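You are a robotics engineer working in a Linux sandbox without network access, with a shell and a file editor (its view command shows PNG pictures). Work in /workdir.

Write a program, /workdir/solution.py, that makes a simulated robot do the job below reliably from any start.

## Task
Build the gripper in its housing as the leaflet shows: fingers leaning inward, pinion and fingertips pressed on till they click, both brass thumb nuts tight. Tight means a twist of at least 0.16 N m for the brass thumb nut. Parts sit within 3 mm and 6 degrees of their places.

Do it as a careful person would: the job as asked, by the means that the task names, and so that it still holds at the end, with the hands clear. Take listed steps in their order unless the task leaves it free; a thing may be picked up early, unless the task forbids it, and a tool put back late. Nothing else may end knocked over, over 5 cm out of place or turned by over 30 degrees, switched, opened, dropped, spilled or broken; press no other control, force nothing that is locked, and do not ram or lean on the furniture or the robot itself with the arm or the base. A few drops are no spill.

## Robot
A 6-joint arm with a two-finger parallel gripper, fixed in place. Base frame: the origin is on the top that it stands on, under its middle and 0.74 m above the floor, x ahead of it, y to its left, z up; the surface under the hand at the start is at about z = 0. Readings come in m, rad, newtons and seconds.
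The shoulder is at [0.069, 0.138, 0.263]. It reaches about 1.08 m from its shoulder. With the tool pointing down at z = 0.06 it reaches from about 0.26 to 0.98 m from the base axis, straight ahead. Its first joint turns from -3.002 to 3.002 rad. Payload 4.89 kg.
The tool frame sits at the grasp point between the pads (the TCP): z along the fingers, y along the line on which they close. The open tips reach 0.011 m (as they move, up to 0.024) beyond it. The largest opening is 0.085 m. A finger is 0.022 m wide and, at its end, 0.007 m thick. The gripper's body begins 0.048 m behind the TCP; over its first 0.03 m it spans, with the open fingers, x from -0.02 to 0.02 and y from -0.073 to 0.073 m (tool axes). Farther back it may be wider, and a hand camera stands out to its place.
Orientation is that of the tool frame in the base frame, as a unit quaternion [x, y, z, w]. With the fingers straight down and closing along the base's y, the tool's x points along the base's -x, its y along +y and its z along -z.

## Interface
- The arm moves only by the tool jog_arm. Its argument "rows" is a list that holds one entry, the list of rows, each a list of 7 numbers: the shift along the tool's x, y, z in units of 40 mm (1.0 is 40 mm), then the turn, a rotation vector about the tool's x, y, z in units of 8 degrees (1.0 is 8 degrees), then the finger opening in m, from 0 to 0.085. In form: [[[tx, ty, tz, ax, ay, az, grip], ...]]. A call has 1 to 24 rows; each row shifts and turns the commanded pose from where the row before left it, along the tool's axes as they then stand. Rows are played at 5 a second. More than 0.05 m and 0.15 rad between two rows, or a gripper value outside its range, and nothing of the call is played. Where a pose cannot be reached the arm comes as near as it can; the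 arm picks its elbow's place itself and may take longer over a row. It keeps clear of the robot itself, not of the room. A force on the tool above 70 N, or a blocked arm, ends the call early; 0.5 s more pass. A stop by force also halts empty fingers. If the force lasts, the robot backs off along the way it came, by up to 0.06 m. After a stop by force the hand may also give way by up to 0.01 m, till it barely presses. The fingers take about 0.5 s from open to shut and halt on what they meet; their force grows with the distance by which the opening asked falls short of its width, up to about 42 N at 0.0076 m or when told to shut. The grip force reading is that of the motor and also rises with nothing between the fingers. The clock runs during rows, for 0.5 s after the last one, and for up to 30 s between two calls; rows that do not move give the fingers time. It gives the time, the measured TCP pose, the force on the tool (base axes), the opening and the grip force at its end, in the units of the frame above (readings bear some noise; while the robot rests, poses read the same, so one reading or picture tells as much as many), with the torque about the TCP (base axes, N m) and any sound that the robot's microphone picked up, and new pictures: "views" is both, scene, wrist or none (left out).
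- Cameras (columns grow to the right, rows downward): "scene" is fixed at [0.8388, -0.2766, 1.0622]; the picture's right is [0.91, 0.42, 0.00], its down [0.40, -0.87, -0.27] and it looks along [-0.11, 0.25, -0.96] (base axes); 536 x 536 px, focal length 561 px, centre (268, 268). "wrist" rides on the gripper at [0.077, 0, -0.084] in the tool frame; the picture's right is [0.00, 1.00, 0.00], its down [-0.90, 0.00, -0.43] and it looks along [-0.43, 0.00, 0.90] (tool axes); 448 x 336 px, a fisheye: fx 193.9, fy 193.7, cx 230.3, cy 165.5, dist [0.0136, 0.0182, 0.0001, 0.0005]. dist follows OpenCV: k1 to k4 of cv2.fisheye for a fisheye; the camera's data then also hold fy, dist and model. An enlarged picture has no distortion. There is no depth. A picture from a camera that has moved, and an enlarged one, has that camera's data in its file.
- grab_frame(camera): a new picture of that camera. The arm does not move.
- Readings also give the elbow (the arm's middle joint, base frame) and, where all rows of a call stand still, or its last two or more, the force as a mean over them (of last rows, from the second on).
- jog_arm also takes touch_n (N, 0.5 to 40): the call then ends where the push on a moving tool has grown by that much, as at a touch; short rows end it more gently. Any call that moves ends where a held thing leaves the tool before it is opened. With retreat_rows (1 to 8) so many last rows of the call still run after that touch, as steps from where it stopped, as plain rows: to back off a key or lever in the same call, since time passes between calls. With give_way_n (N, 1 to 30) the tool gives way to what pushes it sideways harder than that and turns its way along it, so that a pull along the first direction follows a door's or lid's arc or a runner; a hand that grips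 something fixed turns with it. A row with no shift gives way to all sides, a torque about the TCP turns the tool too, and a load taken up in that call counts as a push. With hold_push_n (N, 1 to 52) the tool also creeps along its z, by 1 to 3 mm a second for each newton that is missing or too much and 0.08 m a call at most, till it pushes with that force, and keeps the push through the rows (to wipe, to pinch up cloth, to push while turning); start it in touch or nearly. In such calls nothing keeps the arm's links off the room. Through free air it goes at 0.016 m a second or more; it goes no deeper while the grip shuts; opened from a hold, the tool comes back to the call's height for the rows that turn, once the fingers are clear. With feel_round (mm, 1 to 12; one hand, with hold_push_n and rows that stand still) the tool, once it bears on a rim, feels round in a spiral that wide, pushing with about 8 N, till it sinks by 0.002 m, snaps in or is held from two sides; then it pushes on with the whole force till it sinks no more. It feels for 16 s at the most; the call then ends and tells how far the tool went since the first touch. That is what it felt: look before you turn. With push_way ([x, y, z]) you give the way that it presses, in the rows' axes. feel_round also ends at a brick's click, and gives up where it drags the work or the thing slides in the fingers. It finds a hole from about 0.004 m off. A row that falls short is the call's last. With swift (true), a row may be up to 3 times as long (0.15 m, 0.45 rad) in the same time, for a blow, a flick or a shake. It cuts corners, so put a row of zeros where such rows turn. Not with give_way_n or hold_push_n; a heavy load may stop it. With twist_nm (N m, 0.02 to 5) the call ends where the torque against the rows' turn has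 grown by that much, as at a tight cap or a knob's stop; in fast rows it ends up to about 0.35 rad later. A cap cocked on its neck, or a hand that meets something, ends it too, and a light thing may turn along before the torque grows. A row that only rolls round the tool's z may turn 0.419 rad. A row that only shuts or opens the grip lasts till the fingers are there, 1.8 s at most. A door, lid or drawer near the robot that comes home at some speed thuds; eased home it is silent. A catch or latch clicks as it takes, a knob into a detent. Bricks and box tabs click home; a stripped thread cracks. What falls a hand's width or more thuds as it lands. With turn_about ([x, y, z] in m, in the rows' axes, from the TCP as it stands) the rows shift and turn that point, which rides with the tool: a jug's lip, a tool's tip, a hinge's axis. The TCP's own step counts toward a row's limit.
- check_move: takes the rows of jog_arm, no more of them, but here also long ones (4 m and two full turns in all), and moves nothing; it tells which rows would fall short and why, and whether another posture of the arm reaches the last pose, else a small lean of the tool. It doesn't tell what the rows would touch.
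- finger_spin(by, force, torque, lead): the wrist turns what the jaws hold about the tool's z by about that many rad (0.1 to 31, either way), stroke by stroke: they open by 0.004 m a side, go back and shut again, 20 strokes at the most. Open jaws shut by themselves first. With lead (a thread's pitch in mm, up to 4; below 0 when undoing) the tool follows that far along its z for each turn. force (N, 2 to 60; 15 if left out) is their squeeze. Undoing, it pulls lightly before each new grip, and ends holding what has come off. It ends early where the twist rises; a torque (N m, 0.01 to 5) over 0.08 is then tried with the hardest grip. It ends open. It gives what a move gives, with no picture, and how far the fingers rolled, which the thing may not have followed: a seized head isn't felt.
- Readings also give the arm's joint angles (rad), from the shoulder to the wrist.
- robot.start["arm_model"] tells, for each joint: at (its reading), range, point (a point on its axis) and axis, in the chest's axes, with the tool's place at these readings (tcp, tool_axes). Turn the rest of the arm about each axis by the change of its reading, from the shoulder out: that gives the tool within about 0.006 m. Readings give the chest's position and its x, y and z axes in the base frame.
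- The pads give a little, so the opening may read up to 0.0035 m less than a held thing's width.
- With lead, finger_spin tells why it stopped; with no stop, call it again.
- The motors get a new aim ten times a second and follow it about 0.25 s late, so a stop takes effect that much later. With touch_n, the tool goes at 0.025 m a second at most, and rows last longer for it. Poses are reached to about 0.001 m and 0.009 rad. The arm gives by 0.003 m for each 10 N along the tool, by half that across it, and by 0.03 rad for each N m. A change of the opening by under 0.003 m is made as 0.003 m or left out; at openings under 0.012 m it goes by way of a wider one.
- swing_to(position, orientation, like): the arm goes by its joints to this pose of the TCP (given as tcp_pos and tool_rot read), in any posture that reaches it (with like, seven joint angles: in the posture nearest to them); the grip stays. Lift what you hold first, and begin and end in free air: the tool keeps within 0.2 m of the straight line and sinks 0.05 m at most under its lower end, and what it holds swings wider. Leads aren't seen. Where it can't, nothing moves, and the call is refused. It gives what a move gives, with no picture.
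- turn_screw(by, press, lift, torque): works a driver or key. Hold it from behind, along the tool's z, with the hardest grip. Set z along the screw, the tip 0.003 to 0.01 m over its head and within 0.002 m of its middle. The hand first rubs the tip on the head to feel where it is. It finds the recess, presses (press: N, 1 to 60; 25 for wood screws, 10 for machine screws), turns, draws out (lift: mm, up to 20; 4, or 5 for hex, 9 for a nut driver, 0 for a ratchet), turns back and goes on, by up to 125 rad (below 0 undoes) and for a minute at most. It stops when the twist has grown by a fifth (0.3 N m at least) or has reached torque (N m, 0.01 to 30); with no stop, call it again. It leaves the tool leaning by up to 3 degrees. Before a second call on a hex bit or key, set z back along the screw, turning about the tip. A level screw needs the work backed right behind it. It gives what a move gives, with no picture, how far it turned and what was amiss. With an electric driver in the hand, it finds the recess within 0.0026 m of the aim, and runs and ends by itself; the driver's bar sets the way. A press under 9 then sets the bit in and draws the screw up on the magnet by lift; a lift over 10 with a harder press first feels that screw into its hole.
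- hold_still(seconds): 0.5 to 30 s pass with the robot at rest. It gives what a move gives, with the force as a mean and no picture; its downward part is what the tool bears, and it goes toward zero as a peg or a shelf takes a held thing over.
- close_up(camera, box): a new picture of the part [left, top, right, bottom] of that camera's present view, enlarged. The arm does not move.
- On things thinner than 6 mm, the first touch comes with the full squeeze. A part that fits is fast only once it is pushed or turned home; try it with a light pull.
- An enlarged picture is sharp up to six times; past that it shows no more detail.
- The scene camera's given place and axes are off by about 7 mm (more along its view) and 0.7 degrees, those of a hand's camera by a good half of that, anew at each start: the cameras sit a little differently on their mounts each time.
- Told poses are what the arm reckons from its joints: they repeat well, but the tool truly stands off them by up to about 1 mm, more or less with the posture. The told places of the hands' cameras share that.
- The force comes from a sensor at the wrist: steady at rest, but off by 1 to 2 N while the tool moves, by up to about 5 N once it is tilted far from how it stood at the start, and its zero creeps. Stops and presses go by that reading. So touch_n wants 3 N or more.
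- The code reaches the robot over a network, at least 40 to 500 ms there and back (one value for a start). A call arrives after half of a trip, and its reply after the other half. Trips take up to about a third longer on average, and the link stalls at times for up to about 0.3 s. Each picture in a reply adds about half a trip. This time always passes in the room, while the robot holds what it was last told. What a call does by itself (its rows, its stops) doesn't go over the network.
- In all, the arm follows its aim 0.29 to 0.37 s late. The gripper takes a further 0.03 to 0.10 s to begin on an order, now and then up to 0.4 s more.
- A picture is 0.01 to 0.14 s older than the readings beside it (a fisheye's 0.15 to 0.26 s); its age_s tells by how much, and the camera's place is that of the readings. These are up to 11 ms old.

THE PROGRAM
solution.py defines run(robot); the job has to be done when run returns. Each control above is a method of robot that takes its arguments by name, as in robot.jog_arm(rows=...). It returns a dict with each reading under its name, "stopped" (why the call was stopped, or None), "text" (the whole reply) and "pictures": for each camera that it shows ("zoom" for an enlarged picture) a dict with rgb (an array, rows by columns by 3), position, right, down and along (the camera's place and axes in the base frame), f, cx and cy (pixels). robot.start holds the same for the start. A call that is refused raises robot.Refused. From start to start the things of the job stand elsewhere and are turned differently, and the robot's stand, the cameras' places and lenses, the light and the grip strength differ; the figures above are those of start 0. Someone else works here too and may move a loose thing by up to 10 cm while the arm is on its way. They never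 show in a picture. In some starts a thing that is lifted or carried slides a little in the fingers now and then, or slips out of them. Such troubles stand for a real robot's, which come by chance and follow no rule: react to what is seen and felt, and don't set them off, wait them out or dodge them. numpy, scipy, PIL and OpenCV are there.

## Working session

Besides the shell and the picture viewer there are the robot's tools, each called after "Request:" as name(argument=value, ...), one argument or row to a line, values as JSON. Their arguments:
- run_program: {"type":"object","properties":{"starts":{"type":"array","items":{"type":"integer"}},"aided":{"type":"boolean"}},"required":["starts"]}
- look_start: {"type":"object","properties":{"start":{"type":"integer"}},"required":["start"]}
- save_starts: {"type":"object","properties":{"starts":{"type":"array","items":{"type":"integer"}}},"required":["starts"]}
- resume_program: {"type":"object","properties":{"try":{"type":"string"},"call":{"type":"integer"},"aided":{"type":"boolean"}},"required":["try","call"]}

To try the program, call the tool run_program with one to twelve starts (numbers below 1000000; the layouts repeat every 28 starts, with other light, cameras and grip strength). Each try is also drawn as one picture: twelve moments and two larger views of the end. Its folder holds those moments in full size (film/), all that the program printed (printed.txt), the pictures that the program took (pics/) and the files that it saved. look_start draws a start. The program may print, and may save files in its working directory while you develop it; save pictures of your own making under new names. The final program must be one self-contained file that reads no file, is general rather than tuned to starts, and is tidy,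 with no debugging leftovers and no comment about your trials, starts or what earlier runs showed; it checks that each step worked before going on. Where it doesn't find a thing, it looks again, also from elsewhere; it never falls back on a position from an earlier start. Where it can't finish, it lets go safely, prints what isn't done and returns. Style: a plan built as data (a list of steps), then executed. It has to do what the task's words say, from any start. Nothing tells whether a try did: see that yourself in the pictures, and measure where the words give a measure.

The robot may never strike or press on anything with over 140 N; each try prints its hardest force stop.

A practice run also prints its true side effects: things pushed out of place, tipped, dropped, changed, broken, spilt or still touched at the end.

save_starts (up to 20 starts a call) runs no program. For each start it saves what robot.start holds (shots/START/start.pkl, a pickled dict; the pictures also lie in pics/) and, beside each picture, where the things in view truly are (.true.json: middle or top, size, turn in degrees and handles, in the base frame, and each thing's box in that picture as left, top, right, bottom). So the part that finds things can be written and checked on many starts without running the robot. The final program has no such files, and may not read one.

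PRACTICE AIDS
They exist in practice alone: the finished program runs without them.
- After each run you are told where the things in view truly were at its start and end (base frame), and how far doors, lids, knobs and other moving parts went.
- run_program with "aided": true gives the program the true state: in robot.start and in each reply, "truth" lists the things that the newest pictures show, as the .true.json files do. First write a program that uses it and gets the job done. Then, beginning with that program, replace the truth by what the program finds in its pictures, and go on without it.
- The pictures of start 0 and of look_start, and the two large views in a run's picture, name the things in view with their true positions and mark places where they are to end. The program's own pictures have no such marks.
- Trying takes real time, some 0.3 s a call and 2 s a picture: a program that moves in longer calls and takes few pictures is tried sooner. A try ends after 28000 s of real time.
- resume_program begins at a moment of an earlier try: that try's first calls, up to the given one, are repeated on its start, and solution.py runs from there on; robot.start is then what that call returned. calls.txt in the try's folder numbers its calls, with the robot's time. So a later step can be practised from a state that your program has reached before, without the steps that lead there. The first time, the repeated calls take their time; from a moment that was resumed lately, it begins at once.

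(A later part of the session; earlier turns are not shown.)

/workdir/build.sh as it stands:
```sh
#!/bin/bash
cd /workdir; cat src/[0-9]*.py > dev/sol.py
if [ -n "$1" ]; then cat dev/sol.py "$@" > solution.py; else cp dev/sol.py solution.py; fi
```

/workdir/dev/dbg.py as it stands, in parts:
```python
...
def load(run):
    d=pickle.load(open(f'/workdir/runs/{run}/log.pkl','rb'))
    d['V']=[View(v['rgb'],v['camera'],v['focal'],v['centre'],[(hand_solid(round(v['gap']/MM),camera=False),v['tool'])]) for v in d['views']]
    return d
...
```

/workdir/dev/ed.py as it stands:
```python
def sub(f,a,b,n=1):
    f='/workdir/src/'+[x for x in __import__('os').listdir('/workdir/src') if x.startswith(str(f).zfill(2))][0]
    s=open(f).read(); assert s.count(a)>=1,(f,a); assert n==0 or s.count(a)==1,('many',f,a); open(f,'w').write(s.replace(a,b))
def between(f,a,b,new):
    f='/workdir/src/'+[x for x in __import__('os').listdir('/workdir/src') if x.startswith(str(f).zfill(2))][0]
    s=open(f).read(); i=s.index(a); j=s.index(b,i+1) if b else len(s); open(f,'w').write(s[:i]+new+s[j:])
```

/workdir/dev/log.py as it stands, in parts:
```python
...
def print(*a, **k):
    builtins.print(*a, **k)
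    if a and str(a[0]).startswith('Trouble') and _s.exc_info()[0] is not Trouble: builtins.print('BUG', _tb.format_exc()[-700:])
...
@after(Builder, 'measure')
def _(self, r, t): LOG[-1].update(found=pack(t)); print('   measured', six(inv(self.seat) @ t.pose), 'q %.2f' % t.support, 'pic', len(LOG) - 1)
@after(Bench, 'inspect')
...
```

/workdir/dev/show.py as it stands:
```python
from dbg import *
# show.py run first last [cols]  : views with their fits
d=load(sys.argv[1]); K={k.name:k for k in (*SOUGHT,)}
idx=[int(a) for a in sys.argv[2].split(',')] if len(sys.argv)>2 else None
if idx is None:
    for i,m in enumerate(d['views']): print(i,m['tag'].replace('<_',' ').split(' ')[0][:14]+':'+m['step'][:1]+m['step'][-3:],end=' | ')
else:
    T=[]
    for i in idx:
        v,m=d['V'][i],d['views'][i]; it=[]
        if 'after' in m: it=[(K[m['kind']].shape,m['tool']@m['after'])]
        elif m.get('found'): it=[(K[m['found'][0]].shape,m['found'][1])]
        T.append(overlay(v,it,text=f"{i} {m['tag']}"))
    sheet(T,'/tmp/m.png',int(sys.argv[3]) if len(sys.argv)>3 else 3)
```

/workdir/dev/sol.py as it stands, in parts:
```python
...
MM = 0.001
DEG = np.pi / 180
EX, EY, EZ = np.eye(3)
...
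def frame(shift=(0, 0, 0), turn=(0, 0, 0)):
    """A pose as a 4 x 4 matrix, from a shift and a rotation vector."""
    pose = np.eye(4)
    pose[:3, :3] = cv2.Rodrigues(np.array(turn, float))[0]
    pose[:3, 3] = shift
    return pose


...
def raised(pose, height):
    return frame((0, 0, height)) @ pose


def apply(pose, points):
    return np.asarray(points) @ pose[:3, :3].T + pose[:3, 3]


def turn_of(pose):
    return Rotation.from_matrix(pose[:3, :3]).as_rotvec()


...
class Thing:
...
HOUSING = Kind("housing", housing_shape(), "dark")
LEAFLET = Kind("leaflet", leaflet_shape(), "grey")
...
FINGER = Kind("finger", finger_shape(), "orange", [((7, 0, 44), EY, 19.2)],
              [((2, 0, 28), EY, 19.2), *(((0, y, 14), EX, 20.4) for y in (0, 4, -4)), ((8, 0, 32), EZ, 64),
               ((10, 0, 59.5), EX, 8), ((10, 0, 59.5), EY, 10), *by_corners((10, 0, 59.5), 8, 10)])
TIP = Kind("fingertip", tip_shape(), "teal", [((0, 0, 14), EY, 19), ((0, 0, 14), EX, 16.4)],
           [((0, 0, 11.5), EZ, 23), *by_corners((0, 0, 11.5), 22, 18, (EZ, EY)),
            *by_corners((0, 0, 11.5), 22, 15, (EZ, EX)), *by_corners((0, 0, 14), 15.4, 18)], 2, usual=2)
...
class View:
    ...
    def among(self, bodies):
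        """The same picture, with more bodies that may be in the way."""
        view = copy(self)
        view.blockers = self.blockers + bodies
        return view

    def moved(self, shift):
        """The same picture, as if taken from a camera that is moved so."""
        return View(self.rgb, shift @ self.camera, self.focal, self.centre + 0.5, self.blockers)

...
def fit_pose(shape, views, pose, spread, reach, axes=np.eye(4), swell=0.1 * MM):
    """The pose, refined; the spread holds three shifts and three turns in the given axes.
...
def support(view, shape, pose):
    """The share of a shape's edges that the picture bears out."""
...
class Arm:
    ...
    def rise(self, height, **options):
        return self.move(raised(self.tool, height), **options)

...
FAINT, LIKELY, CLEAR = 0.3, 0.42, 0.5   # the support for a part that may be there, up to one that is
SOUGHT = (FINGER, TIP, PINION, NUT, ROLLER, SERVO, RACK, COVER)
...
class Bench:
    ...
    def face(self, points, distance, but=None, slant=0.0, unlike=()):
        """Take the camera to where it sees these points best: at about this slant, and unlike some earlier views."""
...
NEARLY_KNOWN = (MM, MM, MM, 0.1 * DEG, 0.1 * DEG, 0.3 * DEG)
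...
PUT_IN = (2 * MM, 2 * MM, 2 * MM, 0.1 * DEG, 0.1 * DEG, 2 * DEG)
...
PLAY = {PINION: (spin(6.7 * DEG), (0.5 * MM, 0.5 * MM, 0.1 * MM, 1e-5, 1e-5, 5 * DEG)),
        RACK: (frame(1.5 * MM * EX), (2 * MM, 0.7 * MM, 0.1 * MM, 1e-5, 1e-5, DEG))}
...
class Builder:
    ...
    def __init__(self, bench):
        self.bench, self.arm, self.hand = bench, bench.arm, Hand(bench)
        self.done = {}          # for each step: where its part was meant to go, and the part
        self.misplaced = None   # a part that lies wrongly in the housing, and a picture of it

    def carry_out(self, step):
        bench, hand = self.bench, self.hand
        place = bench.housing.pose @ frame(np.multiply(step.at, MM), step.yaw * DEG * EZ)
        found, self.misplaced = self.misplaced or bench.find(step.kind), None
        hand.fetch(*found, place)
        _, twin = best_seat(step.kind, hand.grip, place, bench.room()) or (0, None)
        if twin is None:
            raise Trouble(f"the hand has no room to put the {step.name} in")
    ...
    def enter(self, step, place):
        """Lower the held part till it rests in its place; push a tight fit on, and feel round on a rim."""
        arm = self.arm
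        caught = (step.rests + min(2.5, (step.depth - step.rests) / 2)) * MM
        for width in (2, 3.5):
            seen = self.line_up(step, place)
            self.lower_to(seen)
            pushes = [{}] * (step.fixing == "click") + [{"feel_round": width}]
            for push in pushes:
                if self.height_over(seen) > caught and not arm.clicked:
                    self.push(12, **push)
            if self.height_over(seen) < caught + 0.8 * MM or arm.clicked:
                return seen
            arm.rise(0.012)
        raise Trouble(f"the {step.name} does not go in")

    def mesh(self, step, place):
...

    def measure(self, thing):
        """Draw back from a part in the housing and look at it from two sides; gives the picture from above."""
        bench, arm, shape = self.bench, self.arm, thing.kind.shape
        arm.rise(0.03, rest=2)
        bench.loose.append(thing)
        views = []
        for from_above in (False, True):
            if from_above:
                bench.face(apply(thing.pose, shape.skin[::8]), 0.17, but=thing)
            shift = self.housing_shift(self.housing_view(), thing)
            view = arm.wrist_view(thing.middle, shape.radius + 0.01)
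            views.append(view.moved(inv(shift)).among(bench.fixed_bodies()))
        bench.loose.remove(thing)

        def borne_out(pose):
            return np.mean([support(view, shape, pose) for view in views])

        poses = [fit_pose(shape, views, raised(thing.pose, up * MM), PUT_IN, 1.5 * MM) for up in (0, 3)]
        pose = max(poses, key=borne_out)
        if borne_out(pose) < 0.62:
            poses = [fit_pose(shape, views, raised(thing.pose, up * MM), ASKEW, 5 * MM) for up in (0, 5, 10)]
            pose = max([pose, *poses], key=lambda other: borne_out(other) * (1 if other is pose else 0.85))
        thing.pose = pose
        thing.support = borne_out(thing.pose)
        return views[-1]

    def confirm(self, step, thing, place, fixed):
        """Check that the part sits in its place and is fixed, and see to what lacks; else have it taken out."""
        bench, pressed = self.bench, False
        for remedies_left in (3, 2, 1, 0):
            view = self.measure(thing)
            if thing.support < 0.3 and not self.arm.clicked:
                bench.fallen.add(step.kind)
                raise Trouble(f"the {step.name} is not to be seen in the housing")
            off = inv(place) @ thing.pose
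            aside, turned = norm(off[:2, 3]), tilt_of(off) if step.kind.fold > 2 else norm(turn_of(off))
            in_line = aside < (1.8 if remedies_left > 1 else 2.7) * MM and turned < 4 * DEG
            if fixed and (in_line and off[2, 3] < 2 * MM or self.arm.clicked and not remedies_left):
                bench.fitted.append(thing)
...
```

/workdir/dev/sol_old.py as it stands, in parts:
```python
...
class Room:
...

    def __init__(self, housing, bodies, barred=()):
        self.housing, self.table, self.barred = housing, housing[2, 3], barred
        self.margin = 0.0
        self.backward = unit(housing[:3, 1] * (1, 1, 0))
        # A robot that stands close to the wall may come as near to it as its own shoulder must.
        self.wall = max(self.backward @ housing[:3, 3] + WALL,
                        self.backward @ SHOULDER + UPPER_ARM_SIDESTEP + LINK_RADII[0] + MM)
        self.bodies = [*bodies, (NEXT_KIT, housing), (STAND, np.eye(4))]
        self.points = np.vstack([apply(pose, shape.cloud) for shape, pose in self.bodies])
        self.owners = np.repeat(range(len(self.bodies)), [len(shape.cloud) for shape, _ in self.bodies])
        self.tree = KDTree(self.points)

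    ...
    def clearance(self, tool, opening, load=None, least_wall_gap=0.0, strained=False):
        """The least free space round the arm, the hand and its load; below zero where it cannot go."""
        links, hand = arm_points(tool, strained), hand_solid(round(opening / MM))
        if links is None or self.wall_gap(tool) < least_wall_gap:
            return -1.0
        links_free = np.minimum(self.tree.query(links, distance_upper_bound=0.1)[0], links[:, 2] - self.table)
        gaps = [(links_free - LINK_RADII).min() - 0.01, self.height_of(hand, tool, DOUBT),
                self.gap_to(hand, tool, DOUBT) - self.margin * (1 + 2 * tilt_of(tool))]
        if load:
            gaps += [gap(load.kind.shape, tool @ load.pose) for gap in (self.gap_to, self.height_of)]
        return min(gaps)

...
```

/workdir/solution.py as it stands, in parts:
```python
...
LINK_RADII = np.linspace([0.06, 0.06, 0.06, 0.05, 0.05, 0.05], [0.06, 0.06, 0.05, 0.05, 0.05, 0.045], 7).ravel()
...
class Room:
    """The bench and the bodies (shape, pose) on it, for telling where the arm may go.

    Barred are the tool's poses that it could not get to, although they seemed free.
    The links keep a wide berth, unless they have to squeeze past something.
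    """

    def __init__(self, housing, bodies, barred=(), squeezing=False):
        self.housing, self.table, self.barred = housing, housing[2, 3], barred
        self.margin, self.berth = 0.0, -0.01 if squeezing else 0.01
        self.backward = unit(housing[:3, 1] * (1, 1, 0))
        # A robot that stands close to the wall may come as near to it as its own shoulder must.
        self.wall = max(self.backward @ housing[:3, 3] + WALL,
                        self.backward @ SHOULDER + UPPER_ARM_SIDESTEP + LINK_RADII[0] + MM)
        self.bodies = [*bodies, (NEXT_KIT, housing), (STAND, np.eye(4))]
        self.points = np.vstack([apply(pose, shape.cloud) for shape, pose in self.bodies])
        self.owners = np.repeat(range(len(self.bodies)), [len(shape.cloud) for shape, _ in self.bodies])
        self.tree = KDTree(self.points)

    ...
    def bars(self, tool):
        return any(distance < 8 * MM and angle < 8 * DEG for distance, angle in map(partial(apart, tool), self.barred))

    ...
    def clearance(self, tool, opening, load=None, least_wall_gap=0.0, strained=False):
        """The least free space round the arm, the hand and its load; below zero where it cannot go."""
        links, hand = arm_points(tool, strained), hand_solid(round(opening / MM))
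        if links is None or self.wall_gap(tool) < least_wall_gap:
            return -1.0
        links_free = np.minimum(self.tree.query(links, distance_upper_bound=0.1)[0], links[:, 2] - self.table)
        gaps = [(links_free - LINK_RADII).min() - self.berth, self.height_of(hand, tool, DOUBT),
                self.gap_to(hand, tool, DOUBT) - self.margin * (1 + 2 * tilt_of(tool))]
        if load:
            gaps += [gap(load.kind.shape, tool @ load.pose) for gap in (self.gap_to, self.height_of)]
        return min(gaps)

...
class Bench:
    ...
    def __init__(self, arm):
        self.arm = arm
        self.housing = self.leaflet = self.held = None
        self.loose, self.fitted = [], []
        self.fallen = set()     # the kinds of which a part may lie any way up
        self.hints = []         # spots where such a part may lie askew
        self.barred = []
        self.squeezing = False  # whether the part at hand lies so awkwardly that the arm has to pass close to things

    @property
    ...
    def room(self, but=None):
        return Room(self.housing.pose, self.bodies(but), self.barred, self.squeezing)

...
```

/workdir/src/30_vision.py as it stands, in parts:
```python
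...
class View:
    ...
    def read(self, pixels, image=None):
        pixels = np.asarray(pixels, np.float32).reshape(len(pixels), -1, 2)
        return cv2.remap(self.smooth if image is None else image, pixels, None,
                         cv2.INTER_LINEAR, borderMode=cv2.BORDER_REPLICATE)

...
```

```bash
cd /workdir/dev && cat > /tmp/e1.py <<'EOF'
from ed import *
sub(60,'''    The links keep a wide berth, unless they have to squeeze past something.
''','')
sub(60,', barred=(), squeezing=False):',', barred=()):')
sub(60,'self.margin, self.berth = 0.0, -0.01 if squeezing else 0.01','self.margin = 0.0')
sub(60,'(links_free - LINK_RADII).min() - self.berth,','(links_free - LINK_RADII).min() - 0.01,')
sub(70,'''        self.squeezing = False  # whether the part at hand lies so awkwardly that the arm has to pass close to things
''','')
sub(70,', self.barred, self.squeezing)',', self.barred)')
EOF
python -c "exec(open('/tmp/e1.py').read())" && cd .. && ./build.sh dev/log.py && diff solution.py runs/072_start157/solution.py && echo same; grep -n "def fit_pose" -A42 src/30_vision.py; cd dev; python show.py 072_start158 150,151,152,153,154,155,156,157 4
```

```text
same
171:def fit_pose(shape, views, pose, spread, reach, axes=np.eye(4), swell=0.1 * MM):
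172-    """The pose, refined; the spread holds three shifts and three turns in the given axes.
173-
174-    The shape may seem larger or smaller by about the swell, so that its size tells little of its distance.
175-    """
176-    pivot, basis = apply(pose, shape.middle), axes[:3, :3]
177-
178-    def place(x, _):
179-        grown = frame(-x[6] * shape.middle) @ np.diag([1 + x[6]] * 3 + [1])
180-        return nudged(pose, pivot, np.r_[basis @ x[:3], basis @ x[3:6]]) @ grown
181-
182-    x = fit_edges(shape, views, place, (*spread, swell / shape.radius), reach)
183-    return place(np.r_[x[:6], 0], None)
184-
185-
186-def counter_grain(pixels, normals, blur):
187-    """The conjugate of the grain that these edges would give in a picture with this much blur."""
188-    tree = KDTree(pixels)
189-    pairs = tree.sparse_distance_matrix(tree, 2.5 * blur, output_type="ndarray")
190-    weights = np.exp(-0.5 * (pairs["v"] / blur) ** 2)
191-    sums = np.zeros(len(pixels), np.complex64)
192-    np.add.at(sums, pairs["i"], (weights * (normals @ (1, -1j))[pairs["j"]] ** 2).astype(np.complex64))
193-    return sums / np.bincount(pairs["i"], weights).astype(np.float32)
194-
195-
196-def support(view, shape, pose):
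197-    """The share of a shape's edges that the picture bears out."""
198-    facing = shape.edges_seen(apply(inv(pose), view.eye), 900)
199-    chosen = facing[view.shows(apply(pose, shape.points[facing]))]
200-    if len(chosen) < 20:
201-        return 0.0
202-    pixels, normals = view.outline(shape, pose, chosen)
203-    slack = max(0.8, 0.3 * MM / view.pixel_size(apply(pose, shape.middle)))
204-    miss, weight = view.find_edges(pixels, normals, 2 * slack)
205-    columns, rows = pixels.round().astype(int).T
206-    wanted = counter_grain(pixels, normals, 1.6)
207-    aligned = (abs(np.angle(view.grain[rows, columns] * wanted)) < 50 * DEG) | (abs(wanted) < 0.3)
208-    on_edge = (abs(miss) < slack) & (weight > 0) & aligned
209-    return on_edge.mean() * min(1.0, len(chosen) / len(facing) / 0.4)
210-
211-
212-def silhouette_match(view, thing):
213-    """How far a part's silhouette and the patch of its colour are the same, from 0 to 1."""
```

View /tmp/m.png

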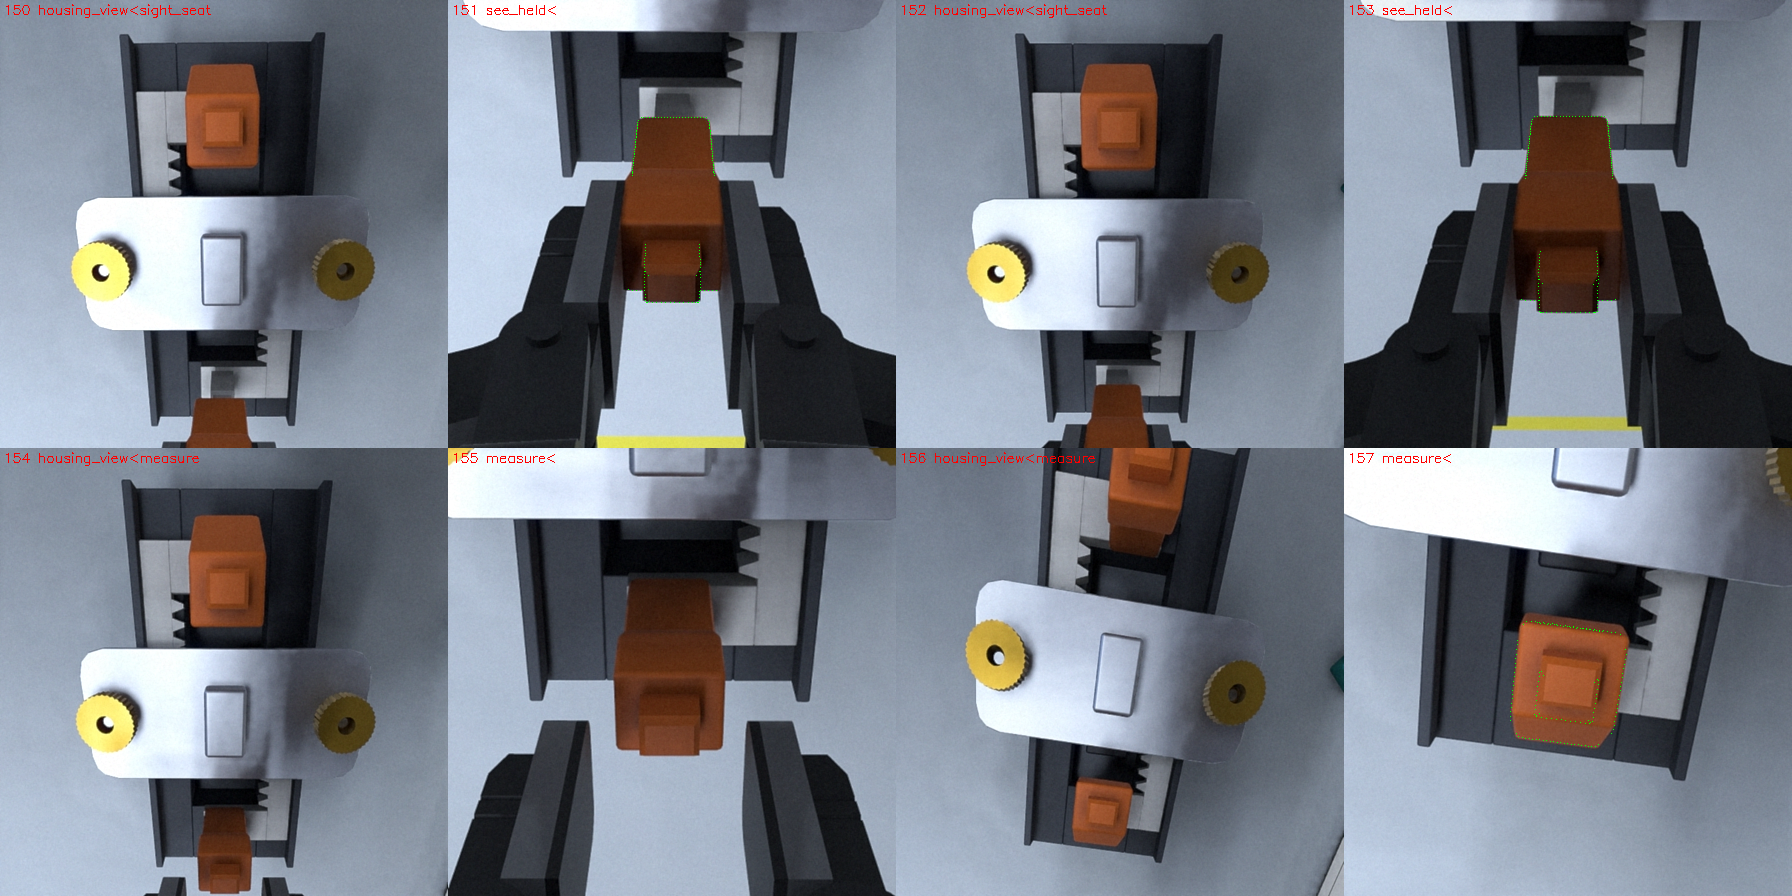

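```bash
cd /workdir/dev && cat > t68.py <<'EOF'
# finger pose: two-view measure (with the seat as a further start) against tracking in the tip's line-up pictures
from dbg import *
import glob
ALLK = {k.name: k for k in (*SOUGHT, HOUSING, LEAFLET)}
un=lambda t: Thing(ALLK[t[0]],t[1],t[2])
six=lambda p: np.r_[p[:3,3]/MM,turn_of(p)/DEG]
SP=(2*MM,0.7*MM,0.1*MM,1e-5,1e-5,DEG); D=[]
for run in sys.argv[1:]:
    d=load(run)
    for fname,tname in (('first finger','first fingertip'),('second finger','second fingertip')):
        if tname not in d['check']: continue
        c=pickle.loads(d['check'][tname]); H=un(c['housing']); seats={k:(s,un(t)) for k,(s,t) in c['seats'].items()}
        meant,th=seats[fname]; others=[t.body for k,(s,t) in seats.items() if k!=fname]; sh=FINGER.shape
        idx=[i for i,v in enumerate(d['views']) if v['step']==fname and 'measure' in v['tag']][-4:]
        views=[]
        for hv,v in (idx[:2],idx[2:]):
            shift=fit_pose(HOUSING.shape,[d['V'][hv].among(others+[th.body])],H.pose,NEARLY_KNOWN,1.5*MM)@inv(H.pose)
            views.append(d['V'][v].moved(inv(shift)).among([H.body]+others))
        q=lambda p: np.mean([support(v,sh,p) for v in views])
        p2=fit_pose(sh,views,meant,PUT_IN,1.5*MM); top=lambda p: apply(inv(meant)@p,(10*MM,0,56*MM))[:2]/MM-(10,0)
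        out=f'{run[4:]} {fname[:3]} was {top(th.pose)} q{q(th.pose):.2f} seat-start {top(p2)} q{q(p2):.2f} |'
        best=max((th.pose,p2),key=q)
        for i,v in enumerate(d['views']):
            if v['step']==tname and 'sight_seat' in v['tag'] and len(out)<150:
                held=[w for w in d['views'][:i] if 'after' in w][-1]; car=(TIP.shape,v['tool']@held['after'])
                shift=fit_pose(HOUSING.shape,[d['V'][i].among(others+[th.body,car])],H.pose,NEARLY_KNOWN,1.5*MM)@inv(H.pose)
                view=d['V'][i].among([car]).moved(inv(shift)).among([H.body]+others)
                ps=[fit_pose(sh,[view],meant@frame(x*MM*EX),SP,2*MM,meant) for x in (0,1.5,-1.5)]
                p=max([best,*ps],key=partial(support,view,sh)); out+=f' {top(p)} q{support(view,sh,p):.2f}'; D.append(top(p)-top(best))
        print(out,flush=True)
print(np.std(D,0),np.abs(D).max(0))
EOF
timeout 550 python t68.py 072_start158 072_start15{0,1,2,3,4,5,6,7,9} 072_start16{0,1} 071_start138 071_start163
```

```text
start158 fir was [1.04 0.02] q0.84 seat-start [1.14 0.  ] q0.83 | [1.   0.04] q0.91 [0.86 0.06] q0.90
start158 sec was [-2.94  0.16] q0.74 seat-start [-0.71  0.18] q0.88 | [-0.38  0.2 ] q0.70 [1.05 0.19] q0.82 [-0.58  0.52] q0.62 [0.42 0.48] q0.73 [0.62 0.83] q0.62
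start150 fir was [ 0.35 -0.39] q0.92 seat-start [ 0.4  -0.38] q0.92 | [ 0.32 -0.37] q0.89 [ 0.4  -0.38] q0.90
start150 sec was [-0.72 -0.14] q0.88 seat-start [-0.71 -0.14] q0.90 | [ 0.45 -0.19] q0.70 [ 0.54 -0.21] q0.77
start151 fir was [0.04 0.7 ] q0.88 seat-start [0.12 0.73] q0.90 | [-0.34  0.68] q0.92 [-0.54  0.66] q0.92
start151 sec was [0.31 0.17] q0.86 seat-start [-0.06  0.18] q0.93 | [-0.06  0.18] q0.88 [-0.06  0.18] q0.92
start152 fir was [-0.62 -0.26] q0.88 seat-start [-0.67 -0.24] q0.93 | [-0.79 -0.28] q0.93 [-0.84 -0.27] q0.93
start152 sec was [0.06 0.53] q0.88 seat-start [0.03 0.53] q0.88 | [1.04 0.44] q0.78 [1.26 0.38] q0.82
start153 fir was [-0.27  0.19] q0.81 seat-start [-0.24  0.19] q0.81 | [-0.49  0.26] q0.92 [-0.27  0.19] q0.88
start153 sec was [-0.26  0.09] q0.80 seat-start [-0.56  0.1 ] q0.78 | [-0.37  0.12] q0.78 [1.28 0.1 ] q0.73
start154 fir was [-1.6 -0.4] q0.91 seat-start [-1.65 -0.4 ] q0.92 | [-1.65 -0.4 ] q0.92 [-2.08 -0.28] q0.92
start154 sec was [0.25 0.24] q0.84 seat-start [0.26 0.23] q0.85 | [1.11 0.2 ] q0.80 [1.26 0.16] q0.78
start155 fir was [-0.11  1.14] q0.93 seat-start [-0.17  1.14] q0.89 | [-0.45  1.08] q0.91 [-0.51  1.08] q0.92
start155 sec was [-0.45 -0.18] q0.92 seat-start [-0.45 -0.18] q0.93 | [-0.42 -0.24] q0.58 [ 1.01 -0.23] q0.73
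start156 fir was [-0.41  0.24] q0.86 seat-start [-0.38  0.23] q0.88 | [-0.09  0.13] q0.78 [1.5  0.03] q0.77
start156 sec was [-1.31  0.71] q0.84 seat-start [-1.36  0.69] q0.86 | [-1.36  0.69] q0.88 [-1.36  0.69] q0.90
start157 fir was [-0.34  0.34] q0.94 seat-start [-0.44  0.35] q0.87 | [0.97 0.31] q0.59 [0.01 0.2 ] q0.78
start157 sec was [ 1.43 -0.43] q0.81 seat-start [ 1.35 -0.43] q0.85 |
start159 fir was [ 0.67 -0.01] q0.88 seat-start [ 0.68 -0.01] q0.88 | [ 0.64 -0.2 ] q0.83 [ 0.56 -0.07] q0.69
start159 sec was [-0.12  1.27] q0.88 seat-start [-0.1   0.39] q0.53 | [-0.12  1.27] q0.57 [1.27 1.02] q0.68
start160 fir was [ 1.11 -0.61] q0.91 seat-start [ 1.08 -0.61] q0.91 | [ 0.78 -0.58] q0.85 [ 0.58 -0.56] q0.83
start160 sec was [-1.25 -0.32] q0.81 seat-start [-1.29 -0.32] q0.83 | [-1.29 -0.32] q0.68 [ 0.16 -0.3 ] q0.80
start161 fir was [-0.26  0.32] q0.80 seat-start [-0.28  0.32] q0.82 | [-0.28  0.32] q0.78 [-0.06  0.25] q0.77
start161 sec was [0.08 0.09] q0.88 seat-start [0.1  0.07] q0.88 | [-0.24  0.06] q0.86 [-0.3   0.09] q0.86
start138 fir was [-1.22  0.27] q0.85 seat-start [-1.21  0.26] q0.86 | [-1.21  0.26] q0.74 [-0.95  0.21] q0.84
start138 sec was [ 0.31 -0.38] q0.90 seat-start [ 0.32 -0.38] q0.84 | [-0.18 -0.36] q0.88 [-0.23 -0.35] q0.86
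start163 fir was [-0.42  0.44] q0.92 seat-start [-0.56  0.42] q0.94 | [-0.91  0.36] q0.91 [-1.04  0.36] q0.92
start163 sec was [1.01 0.66] q0.90 seat-start [1.18 0.67] q0.92 | [1.59 0.6 ] q0.65 [2.63 0.58] q0.77
[0.7  0.13] [1.89 0.65]
```

```bash
cd /workdir/dev && cat > /tmp/e1.py <<'EOF'
from ed import *
sub(80,'''        self.misplaced = None   # a part that lies wrongly in the housing, and a picture of it

    def carry_out(self, step):
        bench, hand = self.bench, self.hand
''','''        self.misplaced = None   # a part that lies wrongly in the housing, and a picture of it
        self.doubted = None     # the earlier step whose part the last one could not be put on

    def carry_out(self, step):
        bench, hand = self.bench, self.hand
        doubted, self.doubted = self.doubted, None
        if doubted:
            self.measure_again(doubted)
''')
sub(80,'''            arm.rise(0.012)
        raise Trouble''','''            arm.rise(0.012)
        self.doubted = step.meets
        raise Trouble''')
sub(80,'def measure(self, thing):','def measure(self, thing, place):')
sub(80,'''        poses = [fit_pose(shape, views, raised(thing.pose, up * MM), PUT_IN, 1.5 * MM) for up in (0, 3)]
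''','''        starts = thing.pose, raised(thing.pose, 3 * MM), frame((place - thing.pose)[2, 3] * EZ) @ thing.pose, place
        poses = [fit_pose(shape, views, start, PUT_IN, 1.5 * MM) for start in starts]
''')
sub(80,'view = self.measure(thing)','view = self.measure(thing, place)')
sub(80,'''    def confirm(self''','''    def measure_again(self, name):
        """Look anew at an earlier step's part, unless it is one that is kept track of anyway."""
        bench, (place, thing) = self.bench, self.done[name]
        if thing.kind in PLAY:
            return
        bench.face(apply(thing.pose, thing.kind.shape.skin[::8]), 0.17, slant=0.6)
        anew = replace(thing)
        bench.fitted.remove(thing)
        try:
            self.measure(anew, place)
        finally:
            bench.fitted.append(thing)
        if anew.support > CLEAR:
            thing.pose = anew.pose

    def confirm(self''')
EOF
python -c "exec(open('/tmp/e1.py').read())"; grep -n "class Thing" -B2 -A40 ../src/*.py | head -70; cat ../resume.py; sed -n 120,140p log.py
```

```text
../src/20_kinds.py-57-
../src/20_kinds.py-58-@dataclass(eq=False)
../src/20_kinds.py:59:class Thing:
../src/20_kinds.py-60-    kind: Kind
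../src/20_kinds.py-61-    pose: np.ndarray
../src/20_kinds.py-62-    support: float = 1.0
../src/20_kinds.py-63-
../src/20_kinds.py-64-    @property
../src/20_kinds.py-65-    def body(self):
../src/20_kinds.py-66-        return self.kind.shape, self.pose
../src/20_kinds.py-67-
../src/20_kinds.py-68-    @property
../src/20_kinds.py-69-    def middle(self):
../src/20_kinds.py-70-        return apply(self.pose, self.kind.shape.middle)
../src/20_kinds.py-71-
../src/20_kinds.py-72-    @property
../src/20_kinds.py-73-    def upright(self):
../src/20_kinds.py-74-        return self.kind.lies_like(self.pose, self.kind.rests[0], 2 * DEG)
../src/20_kinds.py-75-
../src/20_kinds.py-76-    def suppose_facing(self, way):
../src/20_kinds.py-77-        """Where the looks do not tell, take the part's upper face to point this way."""
../src/20_kinds.py-78-        if self.kind.two_faced and self.pose[:3, 2] @ way < 0:
../src/20_kinds.py-79-            self.pose = self.pose @ frame(2 * self.kind.shape.middle, np.pi * EX)
../src/20_kinds.py-80-
../src/20_kinds.py-81-
../src/20_kinds.py-82-def by_corners(centre, length, width, axes=(EX, EY)):
../src/20_kinds.py-83-    """The two grips across the corners of a block of this length and width along two axes."""
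../src/20_kinds.py-84-    return [(centre, unit(axes[1] + side * axes[0]), (length + width) / np.sqrt(2)) for side in (1, -1)]
../src/20_kinds.py-85-
../src/20_kinds.py-86-
../src/20_kinds.py-87-HOUSING = Kind("housing", housing_shape(), "dark")
../src/20_kinds.py-88-LEAFLET = Kind("leaflet", leaflet_shape(), "grey")
../src/20_kinds.py-89-SERVO = Kind("servo", servo_shape(), "dark", [((10, 0, 31), EX, 40)],
../src/20_kinds.py-90-             [((10, 0, 27), EY, 20), ((10, 0, 18), EY, 20), ((10, 0, 18), EX, 40), *by_corners((10, 0, 27), 40, 20)],
../src/20_kinds.py-91-             brass_top=38)
../src/20_kinds.py-92-PINION = Kind("pinion", pinion_shape(), "yellow", [((0, 0, 4.5), EX, 39.2)],
../src/20_kinds.py-93-              [((x, 0, 4.5), EZ, 9) for x in (10, -10)], 18, two_faced=True)
../src/20_kinds.py-94-RACK = Kind("rack", rack_shape(), "grey", [((0, 0, 19), EX, 12), ((0, 0, 19), EY, 10)],
../src/20_kinds.py-95-            [((45, -23.5, 4), EY, 14.7), ((0, 2, 4), EX, 16), ((0, -10.5, 4), EY, 41), ((45, -25, 4), EZ, 8.1),
../src/20_kinds.py-96-             *by_corners((0, 0, 19), 12, 10)])
../src/20_kinds.py-97-COVER = Kind("cover plate", cover_shape(), "grey", [((0, 0, 11), EY, 15.6), ((0, 0, 11), EX, 25)],
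../src/20_kinds.py-98-             [*by_corners((0, 0, 11), 25, 15.6), *(((0, y, 2.4), EX, 51.6) for y in (0, 35, -35))], 2)
../src/20_kinds.py-99-NUT = Kind("thumb nut", nut_shape(), "brass", [((0, 0, 10), EX, 21.7)],
import sys,pickle,base64
d=pickle.load(open(f'/workdir/runs/{sys.argv[1]}/log.pkl','rb')); c=d['check'][sys.argv[2]]
open('/workdir/dev/blob.py','w').write('BLOB = %r\n'%base64.b64encode(c).decode()+('SLIPPED = %s\n'%sys.argv[3] if len(sys.argv)>3 else ''))
print('resume',sys.argv[1],'call',pickle.loads(c)['n'])
            g['Builder'] = lambda b: keep.append(_B(b)) or keep[0]
            _run(Counted(robot))
    except Exception: print('CRASH', traceback.format_exc()[-900:])
    finally:
        sys.stdout = out; open('full.txt', 'w').write(buf.getvalue())
        print('\n'.join(l for l in buf.getvalue().split('\n') if not l.startswith(('   ', '==', 'The ', 'loose', 'housing')) or 'SLID' in l)[-1200:], 'done', len(keep[0].done))
        b = keep[0].bench
        dump(H=b.housing and b.housing.pose, L=b.leaflet and b.leaflet.pose, E=b.arm.mount_error)
@after(Bench, 'study')
def _(self, r, kind, point):
    t = r[0]; LOG[-1].update(study=(kind.name, point), found=pack(t), fitted=[pack(t) for t in self.fitted], loose=[pack(x) for x in self.loose if x is not t])
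    print('   study', kind.name, (point / MM).round(), '->', t and '%.2f %s up %s' % (t.support, (t.middle / MM).round(), t.pose[2, :3]), 'pic', len(LOG) - 1, 'cpu %.0f' % time.process_time())
_fo = Arm.follow
def _follow(self, poses, rest=0, **g):
    r = _fo(self, poses, rest, **g)
    if poses and (not r or r == 'it fell short'):
        d, a = apart(poses[-1], self.tool)
        if d > 3 * MM or a > 1.5 * DEG: print('   OFF', r, '%.1f mm %.1f deg' % (d / MM, a / DEG), len(poses), rest, g, 'at', self.tool[:3, 3], 'call', self.robot.n)
    return r
Arm.follow = _follow
_wu = Room.way_up
```

```bash
cd /workdir/dev && cat > /tmp/e1.py <<'EOF'
from ed import *
sub(80,'''        starts = thing.pose, raised(thing.pose, 3 * MM), frame((place - thing.pose)[2, 3] * EZ) @ thing.pose, place
''','''        starts = thing.pose, raised(thing.pose, 3 * MM), place
''')
EOF
python -c "exec(open('/tmp/e1.py').read())"; sed -i "s/^def _(self, r, t): LOG\[-1\].update(found=pack(t)); print('   measured', six(inv(self.seat) @ t.pose)/def _(self, r, t, place): LOG[-1].update(found=pack(t)); print('   measured', six(inv(place) @ t.pose)/" log.py; cd ..; python resume.py 072_start158 "second fingertip"; ./build.sh dev/log.py dev/blob.py; python dev/lint.py
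```

```text
resume 072_start158 call 407
stored only set()
unknown attr set()
long [] lines 2322
```

Request:
resume_program(
  try="072_start158",
  call=407,
)

```text
start 158: the program ran to its end; ended at 1266 s after 112 calls; force stops 0; side effects: none; picture: runs/073_start158/film.png
truly, at the start (base frame, m): servo middle [0.707, -0.436, 0.022], turned -98.0 degrees; toothed rack middle [0.616, -0.507, 0.016], turned 92.0 degrees; gripper finger middle [0.677, -0.174, 0.032], turned -75.0 degrees; toothed rack middle [0.788, -0.487, 0.016], turned 141.0 degrees; gripper finger middle [0.618, -0.241, 0.032], turned 24.0 degrees; cover plate middle [1.011, -0.418, 0.009], turned 19.0 degrees; pinion middle [0.469, -0.153, 0.005], turned -73.0 degrees; fingertip middle [0.809, -0.218, 0.008], turned -83.0 degrees; fingertip middle [0.523, -0.249, 0.008], turned 13.0 degrees; brass thumb nut middle [0.924, -0.548, 0.007], turned -143.0 degrees; brass thumb nut middle [0.624, -0.609, 0.007], turned -4.0 degrees
truly, at the end (base frame, m): servo middle [0.742, -0.347, 0.054], turned -45.0 degrees; toothed rack middle [0.715, -0.334, 0.086], turned -45.0 degrees; gripper finger middle [0.77, -0.376, 0.11], turned 135.0 degrees; toothed rack middle [0.756, -0.347, 0.086], turned 135.0 degrees; gripper finger middle [0.701, -0.305, 0.11], turned -45.0 degrees; cover plate middle [0.735, -0.34, 0.089], turned -45.0 degrees; fingertip middle [0.766, -0.371, 0.145], turned 135.0 degrees; fingertip middle [0.705, -0.31, 0.146], turned 134.0 degrees; brass thumb nut middle [0.768, -0.307, 0.091], turned -157.0 degrees; brass thumb nut middle [0.703, -0.372, 0.091], turned -27.0 degrees; leaflet middle [0.889, -0.113, 0.133], turned -46.0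 degrees; roller middle [0.926, -0.658, 0.008], turned -45.0 degrees; roller middle [0.974, -0.642, 0.008], turned -45.0 degrees; roller middle [0.958, -0.689, 0.008], turned -45.0 degrees
   SLID [-0.71  0.02 -0.49  0.    0.01 -0.01] q 0.92 gap 18.5 pic 12
Trouble: the second fingertip does not go in.
 done 11
```

```bash
cd /workdir; grep -n "measured\|lined" runs/073_start158/full.txt; ./build.sh dev/log.py
```

```text
20:   lined [ 0.42  0.07 11.69 -0.1   0.11 -0.11] seen [-3.11  0.24 -0.2 ] pic 18
26:   lined [-0.3   0.14 11.35  0.23  0.1   0.08] seen [-3.05  0.04 -0.07] pic 23
34:   measured [-0.68  1.33 -0.04 -0.03  0.02 -0.08] q 0.86 pic 29
37:   lined [ 0.47 -0.19 11.92  0.18 -0.07 -0.12] seen [ 0.82 -1.36 -0.03] pic 38
46:   measured [ 1.39 -1.07 -0.68 -0.01 -0.02  0.09] q 0.90 pic 42
```

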